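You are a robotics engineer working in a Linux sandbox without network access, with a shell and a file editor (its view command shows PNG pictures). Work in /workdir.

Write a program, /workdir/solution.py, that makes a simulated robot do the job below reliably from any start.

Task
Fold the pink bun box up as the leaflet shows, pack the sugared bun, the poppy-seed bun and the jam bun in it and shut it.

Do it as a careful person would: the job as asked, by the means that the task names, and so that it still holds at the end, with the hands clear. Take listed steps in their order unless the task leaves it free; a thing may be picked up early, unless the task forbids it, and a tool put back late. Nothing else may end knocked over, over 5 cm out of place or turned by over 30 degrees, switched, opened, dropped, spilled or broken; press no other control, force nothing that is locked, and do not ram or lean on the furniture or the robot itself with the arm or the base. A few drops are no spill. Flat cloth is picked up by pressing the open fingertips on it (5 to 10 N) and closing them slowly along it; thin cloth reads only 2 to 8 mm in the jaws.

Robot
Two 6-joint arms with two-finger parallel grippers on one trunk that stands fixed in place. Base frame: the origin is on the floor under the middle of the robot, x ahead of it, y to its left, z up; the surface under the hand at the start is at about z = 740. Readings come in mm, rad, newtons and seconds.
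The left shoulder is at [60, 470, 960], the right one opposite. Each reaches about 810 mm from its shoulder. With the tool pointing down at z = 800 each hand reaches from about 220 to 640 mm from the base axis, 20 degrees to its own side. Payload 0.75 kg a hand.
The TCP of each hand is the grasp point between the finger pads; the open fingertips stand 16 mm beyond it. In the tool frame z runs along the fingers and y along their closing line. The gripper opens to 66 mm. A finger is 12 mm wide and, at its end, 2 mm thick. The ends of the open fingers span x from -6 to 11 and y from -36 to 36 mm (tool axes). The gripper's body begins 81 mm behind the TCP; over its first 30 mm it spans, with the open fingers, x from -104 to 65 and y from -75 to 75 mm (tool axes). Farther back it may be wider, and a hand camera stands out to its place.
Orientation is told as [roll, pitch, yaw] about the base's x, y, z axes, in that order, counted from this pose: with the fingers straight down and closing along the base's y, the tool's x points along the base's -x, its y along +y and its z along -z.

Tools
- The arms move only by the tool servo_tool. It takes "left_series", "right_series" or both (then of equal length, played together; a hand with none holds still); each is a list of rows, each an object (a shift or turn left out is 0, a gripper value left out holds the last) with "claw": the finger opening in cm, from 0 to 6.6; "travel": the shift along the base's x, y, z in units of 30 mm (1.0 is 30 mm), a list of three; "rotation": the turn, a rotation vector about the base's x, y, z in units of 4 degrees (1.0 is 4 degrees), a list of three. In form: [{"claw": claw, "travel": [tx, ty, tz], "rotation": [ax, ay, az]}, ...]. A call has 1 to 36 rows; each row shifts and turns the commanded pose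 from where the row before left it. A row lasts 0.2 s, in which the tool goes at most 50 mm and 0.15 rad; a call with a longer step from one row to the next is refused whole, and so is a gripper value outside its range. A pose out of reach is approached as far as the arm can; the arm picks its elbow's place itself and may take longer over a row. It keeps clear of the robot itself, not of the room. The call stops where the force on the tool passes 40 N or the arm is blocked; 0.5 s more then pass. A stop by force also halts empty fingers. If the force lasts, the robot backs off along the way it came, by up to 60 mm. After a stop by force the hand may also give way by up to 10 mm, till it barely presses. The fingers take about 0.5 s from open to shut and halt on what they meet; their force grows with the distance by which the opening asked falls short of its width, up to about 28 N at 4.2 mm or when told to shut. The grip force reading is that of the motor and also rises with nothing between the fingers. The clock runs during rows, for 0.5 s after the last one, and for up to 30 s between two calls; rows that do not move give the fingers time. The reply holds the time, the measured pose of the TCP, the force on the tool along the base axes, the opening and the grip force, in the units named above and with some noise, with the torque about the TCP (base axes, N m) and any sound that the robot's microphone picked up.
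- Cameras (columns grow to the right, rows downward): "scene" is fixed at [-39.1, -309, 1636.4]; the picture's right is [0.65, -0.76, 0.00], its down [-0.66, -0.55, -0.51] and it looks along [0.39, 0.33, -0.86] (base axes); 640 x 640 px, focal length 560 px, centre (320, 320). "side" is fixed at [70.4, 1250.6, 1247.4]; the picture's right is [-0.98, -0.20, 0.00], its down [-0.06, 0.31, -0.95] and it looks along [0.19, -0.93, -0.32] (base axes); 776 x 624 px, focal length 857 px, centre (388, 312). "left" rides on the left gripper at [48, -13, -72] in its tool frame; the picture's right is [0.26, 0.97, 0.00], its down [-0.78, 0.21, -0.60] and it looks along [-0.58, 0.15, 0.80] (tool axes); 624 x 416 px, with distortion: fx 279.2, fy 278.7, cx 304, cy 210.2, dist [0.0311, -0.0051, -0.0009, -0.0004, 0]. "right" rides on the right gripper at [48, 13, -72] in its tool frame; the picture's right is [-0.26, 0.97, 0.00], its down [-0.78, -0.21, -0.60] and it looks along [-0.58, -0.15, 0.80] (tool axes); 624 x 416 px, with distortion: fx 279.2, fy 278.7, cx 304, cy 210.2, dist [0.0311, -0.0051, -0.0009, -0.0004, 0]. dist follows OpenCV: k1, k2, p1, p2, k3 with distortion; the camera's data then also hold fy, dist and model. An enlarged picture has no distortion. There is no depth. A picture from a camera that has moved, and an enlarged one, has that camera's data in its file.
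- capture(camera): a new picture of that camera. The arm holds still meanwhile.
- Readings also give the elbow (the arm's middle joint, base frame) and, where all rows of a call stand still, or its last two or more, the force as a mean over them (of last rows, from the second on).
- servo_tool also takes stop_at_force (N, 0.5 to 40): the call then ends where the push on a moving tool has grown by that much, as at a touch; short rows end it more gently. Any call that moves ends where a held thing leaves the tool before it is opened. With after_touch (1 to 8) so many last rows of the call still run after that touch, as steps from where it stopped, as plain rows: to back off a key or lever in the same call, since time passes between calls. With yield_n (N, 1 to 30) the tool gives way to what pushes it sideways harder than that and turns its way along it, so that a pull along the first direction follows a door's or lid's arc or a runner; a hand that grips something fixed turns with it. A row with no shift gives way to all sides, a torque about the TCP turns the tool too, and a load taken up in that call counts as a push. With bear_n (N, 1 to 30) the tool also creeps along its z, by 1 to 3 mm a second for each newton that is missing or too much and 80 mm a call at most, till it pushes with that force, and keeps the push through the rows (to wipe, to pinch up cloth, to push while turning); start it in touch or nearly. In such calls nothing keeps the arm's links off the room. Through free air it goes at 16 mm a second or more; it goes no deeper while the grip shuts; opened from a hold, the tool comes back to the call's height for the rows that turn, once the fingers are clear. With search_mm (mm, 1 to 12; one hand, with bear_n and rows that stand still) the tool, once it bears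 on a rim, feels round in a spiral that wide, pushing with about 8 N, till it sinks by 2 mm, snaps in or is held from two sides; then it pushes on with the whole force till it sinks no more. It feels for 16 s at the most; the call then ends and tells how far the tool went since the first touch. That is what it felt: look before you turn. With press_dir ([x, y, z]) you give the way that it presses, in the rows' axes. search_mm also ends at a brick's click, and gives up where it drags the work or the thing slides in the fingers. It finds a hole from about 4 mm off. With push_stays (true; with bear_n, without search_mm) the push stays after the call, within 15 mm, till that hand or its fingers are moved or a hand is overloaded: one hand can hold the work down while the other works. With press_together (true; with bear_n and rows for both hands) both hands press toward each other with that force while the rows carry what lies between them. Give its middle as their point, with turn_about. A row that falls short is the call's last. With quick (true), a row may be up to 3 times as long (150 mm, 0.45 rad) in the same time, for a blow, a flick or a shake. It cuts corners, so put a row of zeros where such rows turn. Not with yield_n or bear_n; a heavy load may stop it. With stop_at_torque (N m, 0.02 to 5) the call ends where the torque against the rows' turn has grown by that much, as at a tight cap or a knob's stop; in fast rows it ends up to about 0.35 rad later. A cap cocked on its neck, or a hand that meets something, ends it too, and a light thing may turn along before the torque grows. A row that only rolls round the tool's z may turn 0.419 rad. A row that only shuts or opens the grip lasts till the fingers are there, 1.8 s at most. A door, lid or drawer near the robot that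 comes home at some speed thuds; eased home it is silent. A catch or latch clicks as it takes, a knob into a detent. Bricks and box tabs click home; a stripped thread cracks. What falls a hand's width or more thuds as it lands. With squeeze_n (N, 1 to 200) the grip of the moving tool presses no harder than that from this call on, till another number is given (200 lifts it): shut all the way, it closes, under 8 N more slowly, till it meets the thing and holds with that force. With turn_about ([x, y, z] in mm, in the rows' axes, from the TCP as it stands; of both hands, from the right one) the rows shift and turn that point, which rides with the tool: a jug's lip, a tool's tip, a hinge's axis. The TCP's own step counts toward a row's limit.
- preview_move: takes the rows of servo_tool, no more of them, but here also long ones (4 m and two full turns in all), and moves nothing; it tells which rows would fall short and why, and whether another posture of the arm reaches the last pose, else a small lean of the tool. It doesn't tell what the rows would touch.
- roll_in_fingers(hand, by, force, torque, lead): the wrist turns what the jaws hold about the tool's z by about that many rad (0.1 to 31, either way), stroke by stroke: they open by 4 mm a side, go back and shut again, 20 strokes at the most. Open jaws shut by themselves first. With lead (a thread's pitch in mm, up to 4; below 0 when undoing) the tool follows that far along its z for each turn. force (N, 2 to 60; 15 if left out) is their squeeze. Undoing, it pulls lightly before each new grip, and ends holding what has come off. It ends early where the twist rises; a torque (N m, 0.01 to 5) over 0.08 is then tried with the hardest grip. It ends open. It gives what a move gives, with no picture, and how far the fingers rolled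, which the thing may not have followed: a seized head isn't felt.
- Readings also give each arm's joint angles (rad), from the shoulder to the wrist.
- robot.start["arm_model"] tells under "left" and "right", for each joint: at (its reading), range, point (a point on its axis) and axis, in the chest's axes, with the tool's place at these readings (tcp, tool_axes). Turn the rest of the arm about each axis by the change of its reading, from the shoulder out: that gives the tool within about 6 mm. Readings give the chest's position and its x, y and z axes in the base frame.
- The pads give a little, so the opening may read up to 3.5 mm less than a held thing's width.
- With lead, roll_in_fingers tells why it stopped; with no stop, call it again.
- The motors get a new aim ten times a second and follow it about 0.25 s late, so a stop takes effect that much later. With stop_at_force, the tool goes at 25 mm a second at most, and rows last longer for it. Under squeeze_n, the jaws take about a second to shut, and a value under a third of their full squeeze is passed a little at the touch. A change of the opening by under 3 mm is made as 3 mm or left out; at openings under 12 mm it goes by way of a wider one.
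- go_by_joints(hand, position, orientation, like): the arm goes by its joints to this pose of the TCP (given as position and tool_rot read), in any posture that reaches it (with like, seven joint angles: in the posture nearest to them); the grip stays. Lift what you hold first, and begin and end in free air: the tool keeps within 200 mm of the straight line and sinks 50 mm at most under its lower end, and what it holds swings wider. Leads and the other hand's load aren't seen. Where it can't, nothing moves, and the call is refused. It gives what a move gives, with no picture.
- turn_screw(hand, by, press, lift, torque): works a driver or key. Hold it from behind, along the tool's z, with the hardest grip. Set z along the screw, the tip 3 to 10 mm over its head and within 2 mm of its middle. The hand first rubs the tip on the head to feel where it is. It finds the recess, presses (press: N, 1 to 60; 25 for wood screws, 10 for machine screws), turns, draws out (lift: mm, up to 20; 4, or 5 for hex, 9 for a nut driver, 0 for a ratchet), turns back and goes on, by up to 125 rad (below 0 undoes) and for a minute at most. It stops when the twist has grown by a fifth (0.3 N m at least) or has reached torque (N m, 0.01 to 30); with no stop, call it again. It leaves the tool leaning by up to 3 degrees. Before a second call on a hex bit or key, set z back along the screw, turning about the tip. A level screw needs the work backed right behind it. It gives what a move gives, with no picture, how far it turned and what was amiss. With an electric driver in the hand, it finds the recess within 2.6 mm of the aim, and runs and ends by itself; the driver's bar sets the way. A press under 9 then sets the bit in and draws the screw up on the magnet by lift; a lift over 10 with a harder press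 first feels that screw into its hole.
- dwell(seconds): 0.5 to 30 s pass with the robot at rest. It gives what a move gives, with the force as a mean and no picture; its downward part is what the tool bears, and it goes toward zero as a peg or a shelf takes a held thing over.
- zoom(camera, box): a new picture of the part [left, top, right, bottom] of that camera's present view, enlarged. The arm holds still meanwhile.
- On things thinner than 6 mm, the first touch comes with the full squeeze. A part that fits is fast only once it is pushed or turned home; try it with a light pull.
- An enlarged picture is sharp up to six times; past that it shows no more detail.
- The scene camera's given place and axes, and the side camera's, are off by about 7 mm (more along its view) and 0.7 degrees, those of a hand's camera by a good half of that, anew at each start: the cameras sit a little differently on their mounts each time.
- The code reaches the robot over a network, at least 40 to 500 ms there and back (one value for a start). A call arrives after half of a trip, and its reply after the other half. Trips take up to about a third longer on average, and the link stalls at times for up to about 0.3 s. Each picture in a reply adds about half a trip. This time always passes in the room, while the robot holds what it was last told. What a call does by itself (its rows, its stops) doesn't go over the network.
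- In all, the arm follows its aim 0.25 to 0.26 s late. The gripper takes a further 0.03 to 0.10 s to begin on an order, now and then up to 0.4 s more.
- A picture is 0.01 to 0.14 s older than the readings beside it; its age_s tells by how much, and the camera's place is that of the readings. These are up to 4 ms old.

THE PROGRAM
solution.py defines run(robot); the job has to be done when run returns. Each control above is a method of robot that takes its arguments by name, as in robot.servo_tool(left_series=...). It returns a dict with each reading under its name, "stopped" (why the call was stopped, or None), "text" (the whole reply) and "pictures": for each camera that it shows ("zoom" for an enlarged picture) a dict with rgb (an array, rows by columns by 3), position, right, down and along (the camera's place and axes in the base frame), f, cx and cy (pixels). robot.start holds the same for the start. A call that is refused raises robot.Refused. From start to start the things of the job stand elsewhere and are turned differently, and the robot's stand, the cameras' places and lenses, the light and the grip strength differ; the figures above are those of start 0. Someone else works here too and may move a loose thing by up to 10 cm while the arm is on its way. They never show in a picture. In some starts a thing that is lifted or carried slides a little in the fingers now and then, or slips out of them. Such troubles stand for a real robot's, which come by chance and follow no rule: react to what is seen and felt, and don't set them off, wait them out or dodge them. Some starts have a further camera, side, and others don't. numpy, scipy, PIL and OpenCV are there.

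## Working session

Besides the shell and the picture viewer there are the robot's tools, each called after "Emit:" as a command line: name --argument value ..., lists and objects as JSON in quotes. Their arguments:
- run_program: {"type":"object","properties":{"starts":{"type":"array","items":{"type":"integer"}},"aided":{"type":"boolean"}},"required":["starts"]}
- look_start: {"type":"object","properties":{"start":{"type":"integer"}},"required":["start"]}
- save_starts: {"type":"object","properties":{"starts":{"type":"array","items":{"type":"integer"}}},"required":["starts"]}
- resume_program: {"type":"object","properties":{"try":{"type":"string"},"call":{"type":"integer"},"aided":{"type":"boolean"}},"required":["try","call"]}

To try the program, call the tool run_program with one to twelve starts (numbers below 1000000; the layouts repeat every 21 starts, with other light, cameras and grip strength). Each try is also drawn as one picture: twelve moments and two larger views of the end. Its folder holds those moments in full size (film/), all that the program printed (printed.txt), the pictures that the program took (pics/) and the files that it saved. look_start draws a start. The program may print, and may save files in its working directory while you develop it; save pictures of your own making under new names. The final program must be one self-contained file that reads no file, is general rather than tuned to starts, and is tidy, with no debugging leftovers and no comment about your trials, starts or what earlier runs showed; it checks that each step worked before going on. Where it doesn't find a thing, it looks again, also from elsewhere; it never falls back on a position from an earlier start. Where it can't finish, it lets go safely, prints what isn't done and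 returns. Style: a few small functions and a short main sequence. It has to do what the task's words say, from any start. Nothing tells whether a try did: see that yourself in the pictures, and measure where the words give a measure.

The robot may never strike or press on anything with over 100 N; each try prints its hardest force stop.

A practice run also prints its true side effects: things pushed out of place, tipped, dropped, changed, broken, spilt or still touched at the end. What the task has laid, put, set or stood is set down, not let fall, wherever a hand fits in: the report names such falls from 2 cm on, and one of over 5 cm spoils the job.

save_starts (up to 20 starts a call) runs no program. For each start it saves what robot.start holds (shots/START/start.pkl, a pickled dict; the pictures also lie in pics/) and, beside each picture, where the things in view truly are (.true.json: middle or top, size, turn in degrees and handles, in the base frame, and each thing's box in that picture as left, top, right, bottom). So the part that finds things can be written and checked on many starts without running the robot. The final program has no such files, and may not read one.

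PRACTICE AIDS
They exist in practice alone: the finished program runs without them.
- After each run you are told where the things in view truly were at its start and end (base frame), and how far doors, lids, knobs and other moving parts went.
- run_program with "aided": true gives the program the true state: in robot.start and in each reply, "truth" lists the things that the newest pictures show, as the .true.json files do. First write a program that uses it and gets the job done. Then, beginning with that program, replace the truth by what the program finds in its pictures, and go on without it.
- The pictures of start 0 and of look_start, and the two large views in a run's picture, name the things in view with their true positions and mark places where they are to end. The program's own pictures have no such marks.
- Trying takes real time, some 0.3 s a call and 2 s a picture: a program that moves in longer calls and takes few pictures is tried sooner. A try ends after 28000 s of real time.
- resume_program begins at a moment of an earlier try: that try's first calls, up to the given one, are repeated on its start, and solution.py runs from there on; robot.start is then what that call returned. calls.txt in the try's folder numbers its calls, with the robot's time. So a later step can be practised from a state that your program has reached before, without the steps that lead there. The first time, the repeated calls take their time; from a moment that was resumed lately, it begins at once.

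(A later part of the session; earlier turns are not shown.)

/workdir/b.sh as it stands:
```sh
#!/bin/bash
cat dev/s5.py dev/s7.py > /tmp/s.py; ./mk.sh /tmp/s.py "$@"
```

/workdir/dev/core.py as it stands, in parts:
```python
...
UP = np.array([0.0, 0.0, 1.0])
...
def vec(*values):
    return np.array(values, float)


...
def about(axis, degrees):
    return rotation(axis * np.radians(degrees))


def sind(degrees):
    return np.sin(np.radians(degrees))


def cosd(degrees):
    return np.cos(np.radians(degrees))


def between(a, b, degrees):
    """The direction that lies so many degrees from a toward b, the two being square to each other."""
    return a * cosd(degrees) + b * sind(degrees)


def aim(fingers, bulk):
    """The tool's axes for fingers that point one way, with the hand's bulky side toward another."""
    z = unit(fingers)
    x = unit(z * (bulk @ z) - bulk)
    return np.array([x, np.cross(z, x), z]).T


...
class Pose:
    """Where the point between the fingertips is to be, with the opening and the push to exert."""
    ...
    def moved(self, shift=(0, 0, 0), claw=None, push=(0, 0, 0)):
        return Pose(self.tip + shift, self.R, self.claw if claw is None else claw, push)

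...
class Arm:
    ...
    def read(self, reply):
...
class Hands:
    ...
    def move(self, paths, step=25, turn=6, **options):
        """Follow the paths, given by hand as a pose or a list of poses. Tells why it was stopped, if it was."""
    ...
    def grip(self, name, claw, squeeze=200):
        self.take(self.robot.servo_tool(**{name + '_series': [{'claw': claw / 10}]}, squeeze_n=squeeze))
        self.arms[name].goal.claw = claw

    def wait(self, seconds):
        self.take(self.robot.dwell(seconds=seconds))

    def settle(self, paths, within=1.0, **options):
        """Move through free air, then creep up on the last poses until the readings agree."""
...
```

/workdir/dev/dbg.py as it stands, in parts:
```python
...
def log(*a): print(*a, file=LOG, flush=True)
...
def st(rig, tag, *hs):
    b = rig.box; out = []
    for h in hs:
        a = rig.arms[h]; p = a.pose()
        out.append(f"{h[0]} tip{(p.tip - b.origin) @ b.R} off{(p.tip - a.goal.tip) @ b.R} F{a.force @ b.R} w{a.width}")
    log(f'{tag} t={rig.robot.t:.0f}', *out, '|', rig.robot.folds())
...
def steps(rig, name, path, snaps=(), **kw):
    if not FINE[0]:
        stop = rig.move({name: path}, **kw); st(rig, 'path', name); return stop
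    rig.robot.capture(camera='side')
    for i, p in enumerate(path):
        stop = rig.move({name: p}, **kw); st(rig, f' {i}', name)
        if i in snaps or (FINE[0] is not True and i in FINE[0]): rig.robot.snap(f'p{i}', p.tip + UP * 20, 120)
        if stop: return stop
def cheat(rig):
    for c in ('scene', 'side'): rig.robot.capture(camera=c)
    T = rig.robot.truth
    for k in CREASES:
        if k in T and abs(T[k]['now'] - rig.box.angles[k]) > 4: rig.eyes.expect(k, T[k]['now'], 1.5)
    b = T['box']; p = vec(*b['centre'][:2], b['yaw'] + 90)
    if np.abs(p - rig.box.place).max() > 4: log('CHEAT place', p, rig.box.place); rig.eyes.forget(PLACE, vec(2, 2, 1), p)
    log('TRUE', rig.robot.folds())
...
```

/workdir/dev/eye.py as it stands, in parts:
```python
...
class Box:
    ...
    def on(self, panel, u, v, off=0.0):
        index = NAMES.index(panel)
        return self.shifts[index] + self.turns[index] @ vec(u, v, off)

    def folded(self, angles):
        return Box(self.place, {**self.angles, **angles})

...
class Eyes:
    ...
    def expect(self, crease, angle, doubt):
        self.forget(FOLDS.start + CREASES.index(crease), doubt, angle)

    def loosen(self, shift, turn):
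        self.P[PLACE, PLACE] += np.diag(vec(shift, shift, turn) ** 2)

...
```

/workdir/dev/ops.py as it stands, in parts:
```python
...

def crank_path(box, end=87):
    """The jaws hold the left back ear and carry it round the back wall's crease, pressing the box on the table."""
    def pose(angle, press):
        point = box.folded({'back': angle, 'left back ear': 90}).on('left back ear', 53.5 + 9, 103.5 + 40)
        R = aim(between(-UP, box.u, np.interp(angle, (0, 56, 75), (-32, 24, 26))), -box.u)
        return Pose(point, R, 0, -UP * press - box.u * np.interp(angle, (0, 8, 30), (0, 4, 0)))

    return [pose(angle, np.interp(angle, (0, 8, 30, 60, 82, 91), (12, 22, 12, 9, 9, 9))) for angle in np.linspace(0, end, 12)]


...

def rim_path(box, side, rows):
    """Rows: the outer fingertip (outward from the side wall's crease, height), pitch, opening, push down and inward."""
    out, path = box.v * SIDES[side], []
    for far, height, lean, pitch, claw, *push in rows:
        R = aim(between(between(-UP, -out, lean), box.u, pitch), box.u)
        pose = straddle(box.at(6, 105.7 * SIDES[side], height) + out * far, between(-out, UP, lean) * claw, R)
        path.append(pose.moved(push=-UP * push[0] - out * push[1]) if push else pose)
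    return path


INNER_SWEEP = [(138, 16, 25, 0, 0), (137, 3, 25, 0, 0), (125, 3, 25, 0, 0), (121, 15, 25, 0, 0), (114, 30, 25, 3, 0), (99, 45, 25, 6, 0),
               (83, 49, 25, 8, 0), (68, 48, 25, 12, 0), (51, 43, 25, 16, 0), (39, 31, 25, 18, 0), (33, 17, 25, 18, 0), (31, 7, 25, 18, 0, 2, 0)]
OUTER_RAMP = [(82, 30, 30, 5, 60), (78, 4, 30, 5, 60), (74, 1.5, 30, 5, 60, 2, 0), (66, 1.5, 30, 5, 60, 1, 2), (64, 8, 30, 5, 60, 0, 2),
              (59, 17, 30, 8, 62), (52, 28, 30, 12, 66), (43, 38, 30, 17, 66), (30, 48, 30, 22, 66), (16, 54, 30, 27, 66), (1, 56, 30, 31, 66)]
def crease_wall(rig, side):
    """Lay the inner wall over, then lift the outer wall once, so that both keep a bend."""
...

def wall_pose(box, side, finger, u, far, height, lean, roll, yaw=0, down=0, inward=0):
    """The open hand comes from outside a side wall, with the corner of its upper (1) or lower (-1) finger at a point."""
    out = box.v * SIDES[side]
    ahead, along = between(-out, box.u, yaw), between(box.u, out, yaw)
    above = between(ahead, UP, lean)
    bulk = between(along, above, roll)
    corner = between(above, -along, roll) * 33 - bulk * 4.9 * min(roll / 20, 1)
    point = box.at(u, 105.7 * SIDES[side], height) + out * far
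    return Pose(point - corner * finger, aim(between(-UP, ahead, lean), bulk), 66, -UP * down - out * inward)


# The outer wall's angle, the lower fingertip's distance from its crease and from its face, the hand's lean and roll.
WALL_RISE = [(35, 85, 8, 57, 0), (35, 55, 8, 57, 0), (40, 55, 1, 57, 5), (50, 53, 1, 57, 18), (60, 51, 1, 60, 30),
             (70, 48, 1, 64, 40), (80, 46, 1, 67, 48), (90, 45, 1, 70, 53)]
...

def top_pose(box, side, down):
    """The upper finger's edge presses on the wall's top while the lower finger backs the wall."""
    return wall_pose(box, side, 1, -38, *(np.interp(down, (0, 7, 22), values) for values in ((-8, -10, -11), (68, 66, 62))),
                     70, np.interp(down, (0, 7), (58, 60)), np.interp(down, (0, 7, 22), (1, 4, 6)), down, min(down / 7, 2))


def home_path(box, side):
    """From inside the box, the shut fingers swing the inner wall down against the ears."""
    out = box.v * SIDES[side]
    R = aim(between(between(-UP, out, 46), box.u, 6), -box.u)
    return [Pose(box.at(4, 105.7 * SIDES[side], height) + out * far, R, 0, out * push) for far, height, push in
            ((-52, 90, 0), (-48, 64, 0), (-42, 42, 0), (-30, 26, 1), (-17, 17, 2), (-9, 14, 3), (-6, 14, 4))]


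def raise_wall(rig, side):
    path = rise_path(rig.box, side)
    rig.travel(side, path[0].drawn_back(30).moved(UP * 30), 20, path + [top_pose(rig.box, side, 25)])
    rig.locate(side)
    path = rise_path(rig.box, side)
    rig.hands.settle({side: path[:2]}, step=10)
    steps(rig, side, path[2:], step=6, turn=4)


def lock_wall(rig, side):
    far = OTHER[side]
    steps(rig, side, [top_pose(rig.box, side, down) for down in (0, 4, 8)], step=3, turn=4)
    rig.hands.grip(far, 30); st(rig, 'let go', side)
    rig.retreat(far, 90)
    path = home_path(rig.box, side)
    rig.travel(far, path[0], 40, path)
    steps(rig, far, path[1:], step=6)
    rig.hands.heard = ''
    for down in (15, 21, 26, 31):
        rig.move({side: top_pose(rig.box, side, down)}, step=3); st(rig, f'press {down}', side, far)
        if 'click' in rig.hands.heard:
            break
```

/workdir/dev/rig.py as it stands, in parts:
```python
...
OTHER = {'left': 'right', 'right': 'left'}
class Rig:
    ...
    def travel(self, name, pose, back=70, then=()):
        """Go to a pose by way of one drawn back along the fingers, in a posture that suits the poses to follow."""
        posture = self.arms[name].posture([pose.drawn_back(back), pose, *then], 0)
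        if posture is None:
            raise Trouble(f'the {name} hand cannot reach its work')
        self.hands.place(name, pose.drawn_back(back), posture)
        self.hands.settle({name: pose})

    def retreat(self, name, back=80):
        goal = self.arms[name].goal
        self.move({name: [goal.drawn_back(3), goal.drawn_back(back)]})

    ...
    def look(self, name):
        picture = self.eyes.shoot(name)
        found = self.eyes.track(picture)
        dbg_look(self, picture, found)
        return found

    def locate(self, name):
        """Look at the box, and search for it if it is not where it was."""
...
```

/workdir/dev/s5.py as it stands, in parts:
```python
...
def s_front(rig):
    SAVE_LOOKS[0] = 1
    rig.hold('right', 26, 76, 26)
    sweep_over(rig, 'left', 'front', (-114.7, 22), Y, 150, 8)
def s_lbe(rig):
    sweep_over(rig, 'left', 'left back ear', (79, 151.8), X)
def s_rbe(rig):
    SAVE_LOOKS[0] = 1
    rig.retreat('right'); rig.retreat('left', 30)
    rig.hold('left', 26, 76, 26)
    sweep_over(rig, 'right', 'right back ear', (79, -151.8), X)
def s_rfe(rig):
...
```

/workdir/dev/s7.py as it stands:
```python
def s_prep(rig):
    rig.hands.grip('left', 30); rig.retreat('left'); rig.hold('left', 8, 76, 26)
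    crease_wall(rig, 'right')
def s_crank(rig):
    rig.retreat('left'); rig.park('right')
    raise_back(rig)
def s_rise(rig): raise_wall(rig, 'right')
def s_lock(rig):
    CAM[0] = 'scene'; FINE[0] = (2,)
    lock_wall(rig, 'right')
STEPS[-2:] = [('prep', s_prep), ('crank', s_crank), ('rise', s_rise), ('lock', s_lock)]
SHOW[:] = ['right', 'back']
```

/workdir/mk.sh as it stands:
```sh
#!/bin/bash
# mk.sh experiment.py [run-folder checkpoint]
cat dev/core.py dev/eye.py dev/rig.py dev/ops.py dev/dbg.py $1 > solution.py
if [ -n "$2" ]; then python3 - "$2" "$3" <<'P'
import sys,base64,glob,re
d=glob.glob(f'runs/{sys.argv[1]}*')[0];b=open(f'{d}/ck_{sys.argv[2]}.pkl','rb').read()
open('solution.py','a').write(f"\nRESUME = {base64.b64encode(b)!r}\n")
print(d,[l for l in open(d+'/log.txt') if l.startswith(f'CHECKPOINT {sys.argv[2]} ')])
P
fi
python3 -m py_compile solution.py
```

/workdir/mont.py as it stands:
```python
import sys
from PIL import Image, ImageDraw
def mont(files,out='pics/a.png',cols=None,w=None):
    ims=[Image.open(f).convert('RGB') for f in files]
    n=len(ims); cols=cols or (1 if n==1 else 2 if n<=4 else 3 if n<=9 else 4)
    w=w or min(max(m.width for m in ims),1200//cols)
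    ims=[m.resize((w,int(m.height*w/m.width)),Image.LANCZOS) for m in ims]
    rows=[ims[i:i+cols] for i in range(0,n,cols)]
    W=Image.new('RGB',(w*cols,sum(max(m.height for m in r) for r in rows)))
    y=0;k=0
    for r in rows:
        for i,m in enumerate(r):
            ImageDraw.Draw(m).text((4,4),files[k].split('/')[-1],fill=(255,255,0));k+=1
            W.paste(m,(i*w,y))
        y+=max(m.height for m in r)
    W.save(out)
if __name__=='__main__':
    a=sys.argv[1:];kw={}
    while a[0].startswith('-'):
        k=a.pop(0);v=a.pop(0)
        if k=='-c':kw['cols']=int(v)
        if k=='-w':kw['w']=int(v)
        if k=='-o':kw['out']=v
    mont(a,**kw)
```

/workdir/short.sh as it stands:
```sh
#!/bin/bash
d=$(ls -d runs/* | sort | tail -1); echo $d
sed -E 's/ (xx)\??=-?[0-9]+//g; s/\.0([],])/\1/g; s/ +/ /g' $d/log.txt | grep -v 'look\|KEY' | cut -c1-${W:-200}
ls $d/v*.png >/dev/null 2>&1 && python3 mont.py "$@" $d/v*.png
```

```bash
cd /workdir && python3 - <<'E'
s=open('dev/ops.py').read()
i,j=s.index('def crank_path'),s.index('def rim_path')
s=s[:i]+'''def crank_pose(box, angle):
    """The jaws hold the left back ear and carry it round the back wall's crease, pressing the box on the table."""
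    point = box.folded({'back': angle, 'left back ear': 90}).on('left back ear', 53.5 + 9, 103.5 + 40)
    R = aim(between(-UP, box.u, np.interp(angle, (0, 56, 75), (-32, 24, 26))), -box.u)
    down, back = np.interp(angle, (0, 8, 30, 60), (12, 22, 12, 9)), np.interp(angle, (0, 8, 30), (0, 4, 0))
    return Pose(point, R, 0, -UP * down - box.u * back)


def raise_back(rig):
    rig.travel('left', crank_pose(rig.box, 0).moved(UP * 45, 50), 15)
    rig.locate('left')
    box, angle = rig.box, 89
    path = [crank_pose(box, a) for a in np.linspace(0, angle, 12)]
    rig.hands.settle({'left': [path[0].moved(UP * 30, 36), path[0].moved(claw=30)]})
    rig.hands.grip('left', 0); st(rig, 'gripped', 'left')
    steps(rig, 'left', path, step=4)
    rig.eyes.expect('left back ear', 90, 3)
    rig.eyes.expect('back', 88, 3)
    rig.eyes.loosen(2, 1)
    for _ in range(4):
        rig.look('scene')
        short = 89.5 - rig.box.angles['back']; log('back seen', rig.box.angles['back'], true_back(rig))
        if abs(short) < 1.2:
            return
        angle += short
        rig.move({'left': crank_pose(box, angle)})
        rig.eyes.expect('back', 89.5, 3)


'''+s[j:]
i,j=s.index('def top_pose'),s.index('def home_path')
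s=s[:i]+'''# The upper fingertip's place (outward from the crease, height), the hand's roll and yaw, its push down and inward.
TOP_TOUCH = [(-8, 68, 58, 1, 0, 0), (-8, 66, 60, 2, 6, 0)]
TOP_BEND = [(-9, 66, 60, 9, 12, 1), (-10, 65, 60, 11, 17, 3), (-12, 64, 60, 12, 20, 4), (-13, 63, 60, 12, 24, 3),
            (-13, 63, 60, 12, 24, 0), (-12, 64, 60, 8, 14, 0), (-11, 65, 60, 5, 9, 0)]
TOP_LOCK = [(-11, 64, 60, 5, 15, 1), (-11, 63, 60, 6, 21, 2), (-11, 62, 60, 6, 26, 2), (-11, 62, 60, 6, 30, 1)]


def top_path(box, side, rows):
    """The upper finger's edge presses on the wall's top while the lower finger backs the wall."""
    return [wall_pose(box, side, 1, -38, far, height, 70, *rest) for far, height, *rest in rows]


'''+s[j:]
s=s.replace("path + [top_pose(rig.box, side, 25)]","path + top_path(rig.box, side, TOP_BEND)")
i=s.index('def lock_wall')
s=s[:i]+'''def lock_wall(rig, side):
    far = OTHER[side]
    steps(rig, side, top_path(rig.box, side, TOP_TOUCH + TOP_BEND * (side == 'right')), step=3, turn=4)
    rig.hands.grip(far, 30); st(rig, 'let go', side)
    rig.retreat(far, 90)
    path = home_path(rig.box, side)
    rig.travel(far, path[0], 40, path)
    steps(rig, far, path[1:], step=6)
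    rig.hands.heard = ''
    for pose in top_path(rig.box, side, TOP_LOCK):
        rig.move({side: pose}, step=3); st(rig, f'press', side, far)
        if 'click' in rig.hands.heard:
            break
'''
open('dev/ops.py','w').write(s)
s=open('dev/dbg.py').read()
s=s.replace("def cheat(rig):","""def true_back(rig):
    T = rig.robot.truth
    for k, v in (('right wing', 0), ('left wing', 0), ('lid', 0)):
        if k in rig.robot.fresh:
            w = (vec(*T[k]['centre']) - vec(*T['box']['centre'])) @ about(UP, T['box']['yaw'] + 90)
            return round(90 - np.degrees(np.arctan2(w[0] - 53.5, w[2])), 1)
def cheat(rig):""")
open('dev/dbg.py','w').write(s)
s=open('dev/s5.py').read()
s=s.replace("Y, 150, 8)","Y, 158, 8)").replace("(79, 151.8), X)","(79, 151.8), X, 170)").replace("(79, -151.8), X)","(79, -151.8), X, 170)")
open('dev/s5.py','w').write(s)
s=open('dev/s7.py').read()
s=s.replace("FINE[0] = (2,)","FINE[0] = (8,)").replace("['right', 'back']","['right', 'back', 'front']")
open('dev/s7.py','w').write(s)
E
./b.sh 025 pinch
```

```text
runs/025_start10 ['CHECKPOINT pinch 148\n']
```

Emit:
resume_program --try "025_start10" --call 148 --aided true

```text
start 10: the program ran to its end; ended at 553 s after 184 calls; force stops 0; side effects: bb box right front ear is still touched; bb box right inner is still touched; picture: runs/066_start10/film.png
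truly, at the start (base frame, mm): pink bun box middle [320.0, 189.0, 741.0], turned -112.0 degrees; sugared bun middle [425.0, -267.0, 762.0], turned -126.0 degrees; pink bun box inside top [324.0, 188.0, 742.0], turned -112.0 degrees; poppy-seed bun middle [357.0, -216.0, 762.0], turned -57.0 degrees; jam bun middle [289.0, -165.0, 762.0], turned 14.0 degrees; bun platter middle [357.0, -216.0, 745.0], turned 54.0 degrees; pink bun box right inner wall middle [244.0, 1.0, 741.0], turned to 0.0 degrees (shut 90.0, open 0.0); pink bun box right outer wall middle [269.0, 62.0, 741.0], turned to -0.0 degrees (shut 90.0, open 0.0); pink bun box right front ear middle [196.0, 102.0, 741.0], turned to -0.0 degrees (shut 90.0, open 0.0); pink bun box right wall top middle [256.0, 31.0, 741.0], turned to 0.0 degrees (shut 90.0, open 0.0); pink bun box right back ear middle [349.0, 40.0, 741.0], turned to 0.0 degrees (shut 90.0, open 0.0); pink bun box front wall middle [242.0, 221.0, 741.0], turned to 0.0 degrees (shut 90.0, open 0.0); pink bun box right lid wing middle [432.0, 14.0, 741.0], turned to 0.0 degrees (shut 90.0, open 0.0); pink bun box back wall middle [399.0, 157.0, 741.0], turned to -0.0 degrees (shut 90.0, open 0.0); pink bun box lid middle [476.0, 126.0, 741.0], turned to -0.0 degrees (shut 90.0, open 0.0); pink bun box left front ear middle [291.0, 338.0, 741.0], turned to -0.0 degrees (shut 90.0, open 0.0)
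truly, at the end (base frame, mm): pink bun box middle [356.0, 200.0, 741.0], turned -93.0 degrees; sugared bun middle [425.0, -267.0, 762.0], turned -126.0 degrees; pink bun box inside top [360.0, 200.0, 742.0], turned -93.0 degrees; poppy-seed bun middle [357.0, -216.0, 762.0], turned -57.0 degrees; jam bun middle [289.0, -165.0, 762.0], turned 14.0 degrees; pink bun box right front ear middle [322.0, 93.0, 769.0], turned to 77.3 degrees (shut 90.0, open 0.0); pink bun box right inner wall middle [350.0, 56.0, 754.0], turned to 143.4 degrees (shut 90.0, open 0.0); pink bun box right outer wall middle [350.0, 63.0, 741.0], turned to 0.1 degrees (shut 90.0, open 0.0); pink bun box right back ear middle [412.0, 96.0, 778.0], turned to 96.7 degrees (shut 90.0, open 0.0); pink bun box right wall top middle [348.0, 30.0, 742.0], turned to 13.9 degrees (shut 90.0, open 0.0); pink bun box front wall middle [304.0, 202.0, 772.0], turned to 92.0 degrees (shut 90.0, open 0.0); pink bun box back wall middle [433.0, 196.0, 761.0], turned to 40.5 degrees (shut 90.0, open 0.0); pink bun box right lid wing middle [492.0, 73.0, 816.0], turned to 0.2 degrees (shut 90.0, open 0.0); pink bun box lid middle [497.0, 193.0, 815.0], turned to -0.1 degrees (shut 90.0, open 0.0); pink bun box left back ear middle [422.0, 301.0, 778.0], turned to 88.7 degrees (shut 90.0, open 0.0); pink bun box left front ear middle [304.0, 329.0, 771.0], turned to -13.6 degrees (shut 90.0, open 0.0)
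truly, parts that move: pink bun box right inner wall turns from 90 (shut) to 0 (open) degrees: 0 at the start, -0.1 to 155.8 on the way, 143.4 at the end; pink bun box right outer wall turns from 90 (shut) to 0 (open) degrees: -0 at the start, -0.1 to 1.7 on the way, 0.1 at the end; pink bun box right front ear turns from 90 (shut) to 0 (open) degrees: -0 at the start, -30 to 166.6 on the way, 77.3 at the end; pink bun box right wall top turns from 90 (shut) to 0 (open) degrees: 0 at the start, -1.6 to 21.6 on the way, 13.9 at the end; pink bun box right back ear turns from 90 (shut) to 0 (open) degrees: 0 at the start, 0 to 172 on the way, 96.7 at the end; pink bun box front wall turns from 90 (shut) to 0 (open) degrees: 0 at the start, 0 to 151 on the way, 92 at the end; pink bun box right lid wing turns from 90 (shut) to 0 (open) degrees: 0 at the start, 0 to 0.3 on the way, 0.2 at the end; pink bun box back wall turns from 90 (shut) to 0 (open) degrees: -0 at the start, -0.2 to 88.3 on the way, 40.5 at the end
```

```bash
cd /workdir && W=230 ./short.sh | grep -v '^path\|^CHECKP\|^TRUE'
```

```text
runs/066_start10
== front
((2, 2), 0)
done t=300 l tip[-56.3 21.8 91.5] off[ 1.3 0.6 -1.5] F[-0. -0.7 -1.7] w65.6 | [348, 198, 741] -6 t0 front=90 lbe?=17 lfe=-14 rbe=7 rfe=-14 rt=-1 ri=13
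== lbe
((14, 30), 0)
done t=325 l tip[79.3 85.6 89.6] off[ 1.1 -1.4 -0.4] F[ 3.8 -1.7 -1.9] w66.0 | [348, 198, 741] -6 t0 front=90 lbe=96 lfe?=-14 rbe=7 rfe=-14 rt=-1 ri=13
== rbe
((20, 45), 22)
done t=361 r tip[ 71.6 -93.9 90.6] off[-2.8 1.2 -0.8] F[3.2 7.1 0.1] w66.0 | [350, 197, 741] -5 t0 front=89 lbe=96 lfe=-14 rbe=97 rfe?=-14 rt=-1 ri?=13
== rfe
clamped t=384 l tip[-54. 58.2 36.7] off[ 0.1 0.2 -0.2] F[-1.4 0.7 7.5] w1.0 | [350, 196, 741] -6 t0 front=89 lbe=96 lfe=-14 rbe=97 rfe=-14 rt=-1 ri?=14
0
done t=404 r tip[-35.5 -77.5 88.6] off[-0.1 -0.8 -0.4] F[ 0.3 1.5 -0.7] w66.0 | [352, 197, 741] -5 t0 front=89 lbe=96 lfe=-14 rbe=97 rfe=87 rt=-1 ri=14
== prep
== crank
gripped t=477 l tip[ 61.9 102.8 41.5] off[-0.6 -0.7 0.6] F[-3.5 1. -0.1] w0.8 | [354, 197, 741] -4 t0 front=89 lbe=89 lfe=-14 rbe=97 rfe?=87 rt?=6 ri?=73
back seen 85.58175238122934 84.9
back seen 88.88418004291968 88.4
== rise
== lock
 0 t=513 r tip[ -9.6 -102. 57.9] off[-2.1 0.8 2.5] F[-1.6 -2. 0.7] w66.0 | [357, 196, 741] -3 t0 front?=89 back?=88 lbe=88 lfe=-14 rbe=97 rfe=87 rt=12 ri=134
 1 t=514 r tip[ -9.2 -105.6 50.3] off[-2.1 -2.6 -4.2] F[-2.1 -3.1 2.8] w66.0 | [357, 195, 741] -3 t0 front?=89 back?=88 lbe=87 lfe=-14 rbe=97 rfe=87 rt=12 ri=140
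 2 t=516 r tip[ -7.6 -109.2 47.6] off[ 0.4 -3.5 -6.9] F[1.9 1.3 6.7] w66.0 | [357, 195, 741] -3 t0 front?=89 back?=88 lbe=87 lfe=-14 rbe=97 rfe=86 rt=13 ri=142
 3 t=517 r tip[ -5.3 -111. 46.9] off[ 3. -5.2 -6.6] F[ 2. -3.1 11.7] w66.0 | [357, 195, 741] -3 t0 front?=89 back?=88 lbe=87 lfe=-14 rbe=97 rfe=84 rt=13 ri=142
 4 t=518 r tip[ -6.2 -108.5 46.7] off[ 2.4 -4.2 -5.8] F[ 0.6 -5.7 15.9] w66.0 | [358, 198, 741] -3 t0 front?=89 back?=88 lbe=88 lfe=-14 rbe=97 rfe=84 rt=13 ri=142
 5 t=520 r tip[ -6. -106.7 46.5] off[ 2.5 -3.4 -5. ] F[-1.8 -9.6 22.7] w66.0 | [358, 199, 741] -3 t0 front?=89 back?=88 lbe=89 lfe=-14 rbe=97 rfe=84 rt=13 ri=142
 6 t=521 r tip[ -6. -106.7 46.7] off[ 2.6 -3.5 -4.8] F[ 1. -2.5 20.5] w66.0 | [358, 199, 741] -3 t0 front?=89 back?=88 lbe=89 lfe=-14 rbe=97 rfe=84 rt=13 ri=142
 7 t=522 r tip[ -5.5 -104.3 46.8] off[ 2.3 -2.2 -5.7] F[2.2 3.8 7.6] w66.0 | [358, 199, 741] -3 t0 front?=89 back?=88 lbe=89 lfe=-14 rbe=97 rfe=84 rt=14 ri=143
 8 t=524 r tip[ -6.9 -103.5 47.1] off[ 0.6 -1.9 -6.4] F[1.7 2.7 4.7] w66.0 | [358, 199, 741] -3 t0 front?=89 back?=88 lbe=89 lfe=-14 rbe=97 rfe=81 rt=14 ri=144
let go t=526 r tip[ -6.9 -103.6 47.1] off[ 0.5 -2. -6.4] F[1.4 2.3 3.7] w66.0 | [357, 200, 741] -3 t0 front=91 back?=88 lbe=89 lfe=-14 rbe=97 rfe=80 rt=14 ri=143
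 0 t=538 l tip[ 4.6 -57.2 62.9] off[ 0.6 0.5 -1.1] F[-0.1 0.2 -1.9] w0.0 | [357, 200, 741] -3 t0 front=91 back=40 lbe=89 lfe=-14 rbe=97 rfe=79 rt=14 ri=143
 1 t=539 l tip[ 4.1 -63.4 41.3] off[ 0.1 0.3 -0.7] F[ 0.4 0. -1.7] w0.0 | [357, 200, 741] -3 t0 front=91 back=40 lbe=89 lfe=-14 rbe=97 rfe=79 rt=14 ri=143
 2 t=541 l tip[ 2.9 -76.9 25.2] off[-1.1 -1.2 -0.8] F[-0.9 1.1 -1. ] w0.0 | [357, 200, 741] -3 t0 front=91 back=40 lbe=89 lfe=-14 rbe=97 rfe=79 rt=14 ri=143
 3 t=543 l tip[ 2.6 -92.9 18.4] off[-1.4 -4.2 1.4] F[ 1.4 0.2 -0.6] w0.0 | [357, 200, 741] -3 t0 front=91 back=40 lbe=89 lfe=-14 rbe=97 rfe=79 rt=14 ri=143
 4 t=545 l tip[ -2.2 -103.1 15.3] off[-6.2 -6.4 1.3] F[-1.6 0.7 0.9] w0.0 | [357, 200, 741] -3 t0 front=91 back=40 lbe=89 lfe=-14 rbe=97 rfe=79 rt=14 ri=143
 5 t=546 l tip[ -0.7 -105.7 16.7] off[-4.7 -6. 2.7] F[-1.7 1.5 -0.4] w0.0 | [357, 200, 741] -3 t0 front=91 back=40 lbe=89 lfe=-14 rbe=97 rfe=79 rt=14 ri=143
press t=548 r tip[ -5.6 -104.2 46.8] off[ 1.9 -2.7 -5.7] F[3.3 3.5 9.5] w66.0 l tip[ -0.9 -106.2 16.8] off[-4.9 -6.5 2.8] F[-0.6 0.9 -1.7] w0.0 | [356, 200, 741] -3 t0 front=92 back=40 lbe=89 lfe=-14 rbe=97 rfe=78 rt=14 ri=143
press t=549 r tip[ -6.1 -106.6 46.6] off[ 1.5 -4.5 -4.8] F[ 1.4 -0.5 16.6] w66.0 l tip[ -0.7 -106.2 16.9] off[-4.7 -6.5 2.9] F[-1. 0.7 -1.1] w0.0 | [356, 200, 744] -3 t2 front=92 back=40 lbe=89 lfe=-14 rbe=97 rfe=77 ro=2 rt=14 ri=
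press t=550 r tip[ -5.9 -104.9 46.6] off[ 1.6 -2.8 -3.9] F[ 1.2 -2.2 19.6] w66.0 l tip[ -0.6 -106.4 17. ] off[-4.6 -6.7 3. ] F[-0.3 0.7 -0.9] w0.0 | [356, 200, 741] -3 t0 front=92 back=40 lbe=89 lfe=-14 rbe=97 rfe=77 rt=14 ri=143
press t=552 r tip[ -5.9 -104.7 46.4] off[ 1.7 -2.6 -4.1] F[ 0.9 0.5 25.4] w66.0 l tip[ -0.6 -106.6 17.2] off[-4.6 -6.9 3.2] F[-0.4 0.3 -1.2] w0.0 | [356, 200, 741] -3 t0 front=92 back=40 lbe=89 lfe=-14 rbe=97 rfe=77 rt=14 ri=143
```

```bash
cd /workdir; sed -n '/== prep/,/== lock/p' runs/066_start10/log.txt | sed -E 's/\.0([],])/\1/g; s/ +/ /g' | cut -c1-220; echo; sed -n '/== prep/,/== crank/p' runs/051_start10/log.txt | sed -E 's/\.0([],])/\1/g; s/ +/ /g; s/ (front|lbe|rbe|li|rfe)\??=-?[0-9]+//g' | cut -c1-170
```

```text
== prep
 look right True 105 / 109 [351.6 198.8 -4.4] front=90 lbe=97 lfe=-14 li=17 rbe=97 rfe=87 ri=12
path t=432 r tip[ 5.5 -135.7 7.1] off[-0.5 1. 0.1] F[0.1 0. 1. ] w0.0 | [352, 197, 741] -5 t0 front=89 lbe=96 lfe=-14 rbe=97 rfe=87 rt=22 ri=156
path t=454 r tip[ 7.8 -78.9 72.1] off[ 1.8 -0.8 -0.4] F[-0.1 2.2 -0.4] w66.0 | [353, 197, 741] -5 t0 front=89 lbe=96 lfe=-14 rbe=97 rfe=87 rt?=10 ri=92
TRUE [353, 197, 741] -5 t0 front=89 lbe=96 lfe=-14 rbe?=97 rfe=87 rt=6 ri=73
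CHECKPOINT prep 264
== crank
 look left True 107 / 126 [352.3 198.3 -4.5] front=90 lbe=97 lfe=-14 li=17 rbe=97 rfe=87 rt=6 ri=73
gripped t=477 l tip[ 61.9 102.8 41.5] off[-0.6 -0.7 0.6] F[-3.5 1. -0.1] w0.8 | [354, 197, 741] -4 t0 front=89 lbe=89 lfe=-14 rbe=97 rfe?=87 rt?=6 ri?=73
path t=483 l tip[ 13.2 103.6 9.6] off[-0.4 0.1 -1. ] F[-0.6 0.3 4.4] w1.0 | [357, 196, 741] -3 t0 front=89 back=85 lbe=88 lfe=-14 rbe=97 rfe=87 rt?=6 ri?=73
 look scene True 281 / 306 [353.8 196.4 -3.1] front=90 back=86 lbe=90 lfe=-14 li=17 rbe=97 rfe=87 rt=6 ri=73
back seen 85.58175238122934 84.9
 look scene True 234 / 266 [354. 196.3 -3.3] front=90 back=89 lbe=90 lfe=-13 li=17 rbe=97 rfe=87 rt=6 ri=73
back seen 88.88418004291968 88.4
TRUE [356, 196, 741] -4 t0 front=89 back=88 lbe=88 lfe=-14 rbe=97 rfe=87 rt?=6 ri?=73
CHECKPOINT crank 283
== rise
 look right True 126 / 130 [354.7 197.9 -3.4] front=90 back=89 lbe=90 lfe=-13 li=17 rbe=97 rfe=87 rt=6 ri=73
path t=509 r tip[ -11.1 -100.8 61.5] off[0.2 0.4 0.6] F[-0.4 0.2 -1.1] w66.0 | [356, 196, 741] -4 t0 front?=89 back?=88 lbe=88 lfe=-14 rbe=97 rfe=87 rt=12 ri=132
TRUE [356, 196, 741] -4 t0 front?=89 back?=88 lbe=88 lfe=-14 rbe=97 rfe=87 rt=12 ri=132
CHECKPOINT rise 299
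== lock

== prep
 0 t=423 r tip[ 7. -233.1 2.2] off[ 1. -2.4 -0.8] F[-1.3 -3.5 2.2] w0.0 | [354, 199, 741] -6 t0 rt=-1 ri=13
 1 t=425 r tip[ 7. -228.7 12.5] off[ 1. -2. -2.5] F[ 0.9 -2.7 0.8] w0.0 | [354, 199, 741] -6 t0 rt=1 ri=19
 2 t=427 r tip[ 7.4 -220.7 29.3] off[ 1.4 -1. -0.7] F[ 0.7 -2. -0.6] w0.0 | [354, 199, 741] -6 t0 rt=7 ri=30
 3 t=428 r tip[ 7.9 -205.9 44.7] off[ 1.9 -1.2 -0.3] F[1.1 1.8 0.1] w0.0 | [354, 199, 741] -6 t0 rt=13 ri=44
 4 t=430 r tip[ 7.6 -188.6 50.2] off[1.6 0.1 1.2] F[-0.1 -2.5 0.1] w0.0 | [354, 199, 741] -6 t0 rt=11 ri=64
 5 t=431 r tip[ 6.9 -175. 46.8] off[ 0.9 -1.3 -1.2] F[-0.4 -0.8 -0.5] w0.0 | [354, 199, 741] -6 t0 ro=3 rt=10 ri=76
 6 t=433 r tip[ 7.4 -156.5 42.2] off[ 1.4 0.2 -0.8] F[ 0.7 1.3 -0.8] w0.0 | [354, 199, 741] -6 t0 ro=4 rt=10 ri=102
 7 t=435 r tip[ 7.5 -144.8 31.2] off[ 1.5 -0.1 0.2] F[ 0.7 -0.5 -0.2] w0.0 | [354, 198, 741] -6 t0 ro=1 rt=10 ri=127
 8 t=436 r tip[ 7.3 -138.4 19.9] off[1.3 0.3 2.9] F[-1.1 -5. 1.1] w0.0 | [354, 198, 741] -6 t0 rt=9 ri=147
 9 t=438 r tip[ 6.5 -136.6 7.4] off[0.5 0.1 0.4] F[ 0.2 -2.1 2.7] w0.0 | [354, 198, 741] -6 t0 rt=21 ri=156
 0 t=454 r tip[ 8.4 -154.8 16.2] off[ 2.4 -1.1 -0.3] F[-2.3 -3.4 0.9] w60.0 | [354, 198, 741] -6 t0 ro=1 rt=9 ri=92
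 1 t=456 r tip[ 6.9 -144.8 16.7] off[0.9 0.9 0.2] F[ 1.8 -0.6 2.6] w60.4 | [354, 198, 741] -6 t0 ro=1 rt=9 ri=92
 2 t=458 r tip[ 5.5 -144. 19.2] off[-0.5 -0.3 -3.8] F[-0.4 -3.5 -0.9] w60.6 | [354, 198, 741] -6 t0 ro=4 rt=9 ri=92
 3 t=459 r tip[ 8.2 -141. 26.3] off[ 2.2 -3.1 -6.2] F[ 2.1 3.3 -1.7] w60.4 | [354, 198, 741] -6 t0 ro=13 rt=9 ri=92
 4 t=461 r tip[ 11.4 -132.3 42. ] off[ 5.4 -3.2 -2.5] F[-0.2 -1.9 -1.4] w63.6 | [354, 198, 741] -6 t0 ro=29 rt=9 ri=92
 5 t=463 r tip[ 10.3 -120.9 53.8] off[ 4.3 -0.8 -0.7] F[-1.1 -1.2 -0.6] w63.6 | [354, 198, 741] -6 t0 ro=44 rt=9 ri=92
 6 t=464 r tip[ 10.8 -108.1 62. ] off[ 4.8 -1. -2.5] F[-0.6 -0.8 0.2] w63.6 | [354, 198, 741] -6 t0 ro=57 rt=9 ri=92
 7 t=466 r tip[ 9.6 -94.9 69.3] off[ 3.6 -1.8 -1.2] F[-0.3 -4.6 -1.8] w63.6 | [354, 198, 741] -6 t0 ro=73 rt=9 ri=92
 8 t=468 r tip[ 10.1 -79.3 72.3] off[ 4.1 -1.2 -0.2] F[ 1.3 2.1 -1. ] w63.6 | [354, 198, 741] -6 t0 ro=90 rt=9 ri=92
back t=472 r tip[ 7.8 -144.3 114.4] off[ 1.8 -0.2 -0.1] F[ 0.1 -0.4 -0.3] w63.6 | [355, 198, 741] -6 t0 ro=35 rt=9 ri=92
TRUE [355, 198, 741] -6 t0 ro=35 rt=9 ri=92
CHECKPOINT prep 284
== crank
```

```bash
cd /workdir && python3 - <<'E'
s=open('dev/ops.py').read()
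i,j=s.index('OUTER_RAMP'),s.index('def wall_pose')
s=s[:i]+'''

def crease_inner(rig, side):
    """Lay the inner wall over, so that it stays standing."""
    rig.travel(side, rim_path(rig.box, side, INNER_SWEEP)[0].moved(UP * 60, 66), 30)
    rig.locate(side)
    path = rim_path(rig.box, side, INNER_SWEEP)
    rig.hands.settle({side: [path[0].moved(UP * 30), path[1]]})
    steps(rig, side, path[2:], step=8, turn=4)
    rig.hands.wait(5)
    rig.move({side: [pose.moved() for pose in path[-2:5:-1]] + [path[6].moved(UP * 50, 66)]}, step=12)
    rig.eyes.expect(f'{side} inner', 92, 6)
    rig.eyes.expect(f'{side} top', 9, 2)


def crease_outer(rig, side):
    """Wedge a fingertip under the outer wall's end and lift it once, so that it stays off the table."""
    def pose(angle, radius, press=0, down=0):
        far, height = radius * cosd(angle), 1.3 + radius * sind(angle)
        return wall_pose(rig.box, side, -1, 6, far, height, 38, 0, 0, down + press * sind(angle), press * cosd(angle))

    rig.hands.settle({side: [pose(0, 78).moved(UP * 75), pose(0, 78).moved(UP * 25), pose(0, 77).moved(UP * 3)]})
    steps(rig, side, [pose(0, 76, 0, 4)], step=2)
    steps(rig, side, [pose(0, 67, 0, 3), pose(0, 66, 5, 3)], step=2)
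    steps(rig, side, [pose(2, 66, 5), pose(6, 66, 5), pose(12, 66, 4)], step=2)
    steps(rig, side, [pose(angle, 64, 3) for angle in range(22, 80, 11)], step=6)
    rig.hands.wait(1)
    rig.move({side: [pose(60, 66), pose(40, 72), pose(25, 85), pose(25, 85).moved(UP * 75)]}, step=12)
    rig.eyes.expect(f'{side} outer', 30, 12)
    rig.look(side); st(rig, 'outer', side)


'''+s[j:]
s=s.replace("WALL_RISE = [(35, 85, 8, 57, 0), (35, 55, 8, 57, 0), (40, 55, 1, 57, 5),","WALL_RISE = [(18, 85, 1, 54, 0), (18, 58, 1, 54, 0), (30, 55, 1, 57, 0), (40, 55, 1, 57, 5),")
open('dev/ops.py','w').write(s)
s=open('dev/s7.py').read()
s=s.replace("    crease_wall(rig, 'right')\n","    crease_inner(rig, 'right')\ndef s_outer(rig):\n    crease_outer(rig, 'right')\n").replace("('prep', s_prep), ","('prep', s_prep), ('outer', s_outer), ")
open('dev/s7.py','w').write(s)
s=open('dev/s5.py').read()
s=s.replace("X, 170)","X, 163)")
open('dev/s5.py','w').write(s)
E
./b.sh 066 rfe
```

```text
runs/066_start10 ['CHECKPOINT rfe 238\n']
```

```bash
cd /workdir; ls; ls dev; wc dev/*.py; cat b.sh short.sh; ls runs | tail -5
```

```text
__pycache__
b.sh
dev
last.sh
mk.sh
mont.py
pics
runs
short.sh
shots
solution.py
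start0
cal.pkl
core.py
d1.py
d2.py
dbg.py
e1.py
e10.py
e2.py
e3.py
e4.py
e5.py
e6.py
e7.py
e8.py
e9.py
eye.py
geo.py
kin0.py
lib0.py
off.py
ops.py
rig.py
s1.py
s2.py
s3.py
s4.py
s5.py
s6.py
s7.py
s7_old.py
t1.py
t2.py
t3.py
t4.py
t5.py
t6.py
t7.py
t8.py
vis0.py
x0.py
   300   1709  13673 dev/core.py
    21     51   1228 dev/d1.py
     8     19    429 dev/d2.py
   117    851   6721 dev/dbg.py
     9     24    681 dev/e1.py
    29    287   2010 dev/e10.py
    18     41    903 dev/e2.py
    22     50   1243 dev/e3.py
    29     89   1585 dev/e4.py
    32     78   2055 dev/e5.py
    29    213   1750 dev/e6.py
    12     39    640 dev/e7.py
    40    390   3043 dev/e8.py
    20    199   1498 dev/e9.py
   324   2210  17278 dev/eye.py
    71    741   4657 dev/geo.py
    16     30    942 dev/kin0.py
    97    330   4848 dev/lib0.py
     3      9    187 dev/off.py
   276   1803  13286 dev/ops.py
   121    619   5528 dev/rig.py
    17     86    785 dev/s1.py
    21    116    983 dev/s2.py
    29    226   1712 dev/s3.py
    12     64    569 dev/s4.py
    44    194   1653 dev/s5.py
    37    271   2153 dev/s6.py
    14     51    528 dev/s7.py
   113   1089   7507 dev/s7_old.py
    18     36   1078 dev/t1.py
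    21     78   1525 dev/t2.py
    27     82   1715 dev/t3.py
    45     95   2829 dev/t4.py
    17     33    918 dev/t5.py
    16     51    893 dev/t6.py
    26     77   1690 dev/t7.py
     7     22    502 dev/t8.py
    72    133   4818 dev/vis0.py
   104    712   5119 dev/x0.py
  2234  13198 121162 total
#!/bin/bash
cat dev/s5.py dev/s7.py > /tmp/s.py; ./mk.sh /tmp/s.py "$@"
#!/bin/bash
d=$(ls -d runs/* | sort | tail -1); echo $d
sed -E 's/ (xx)\??=-?[0-9]+//g; s/\.0([],])/\1/g; s/ +/ /g' $d/log.txt | grep -v 'look\|KEY' | cut -c1-${W:-200}
ls $d/v*.png >/dev/null 2>&1 && python3 mont.py "$@" $d/v*.png
062_start10
063_start10
064_start10
065_start10
066_start10
```

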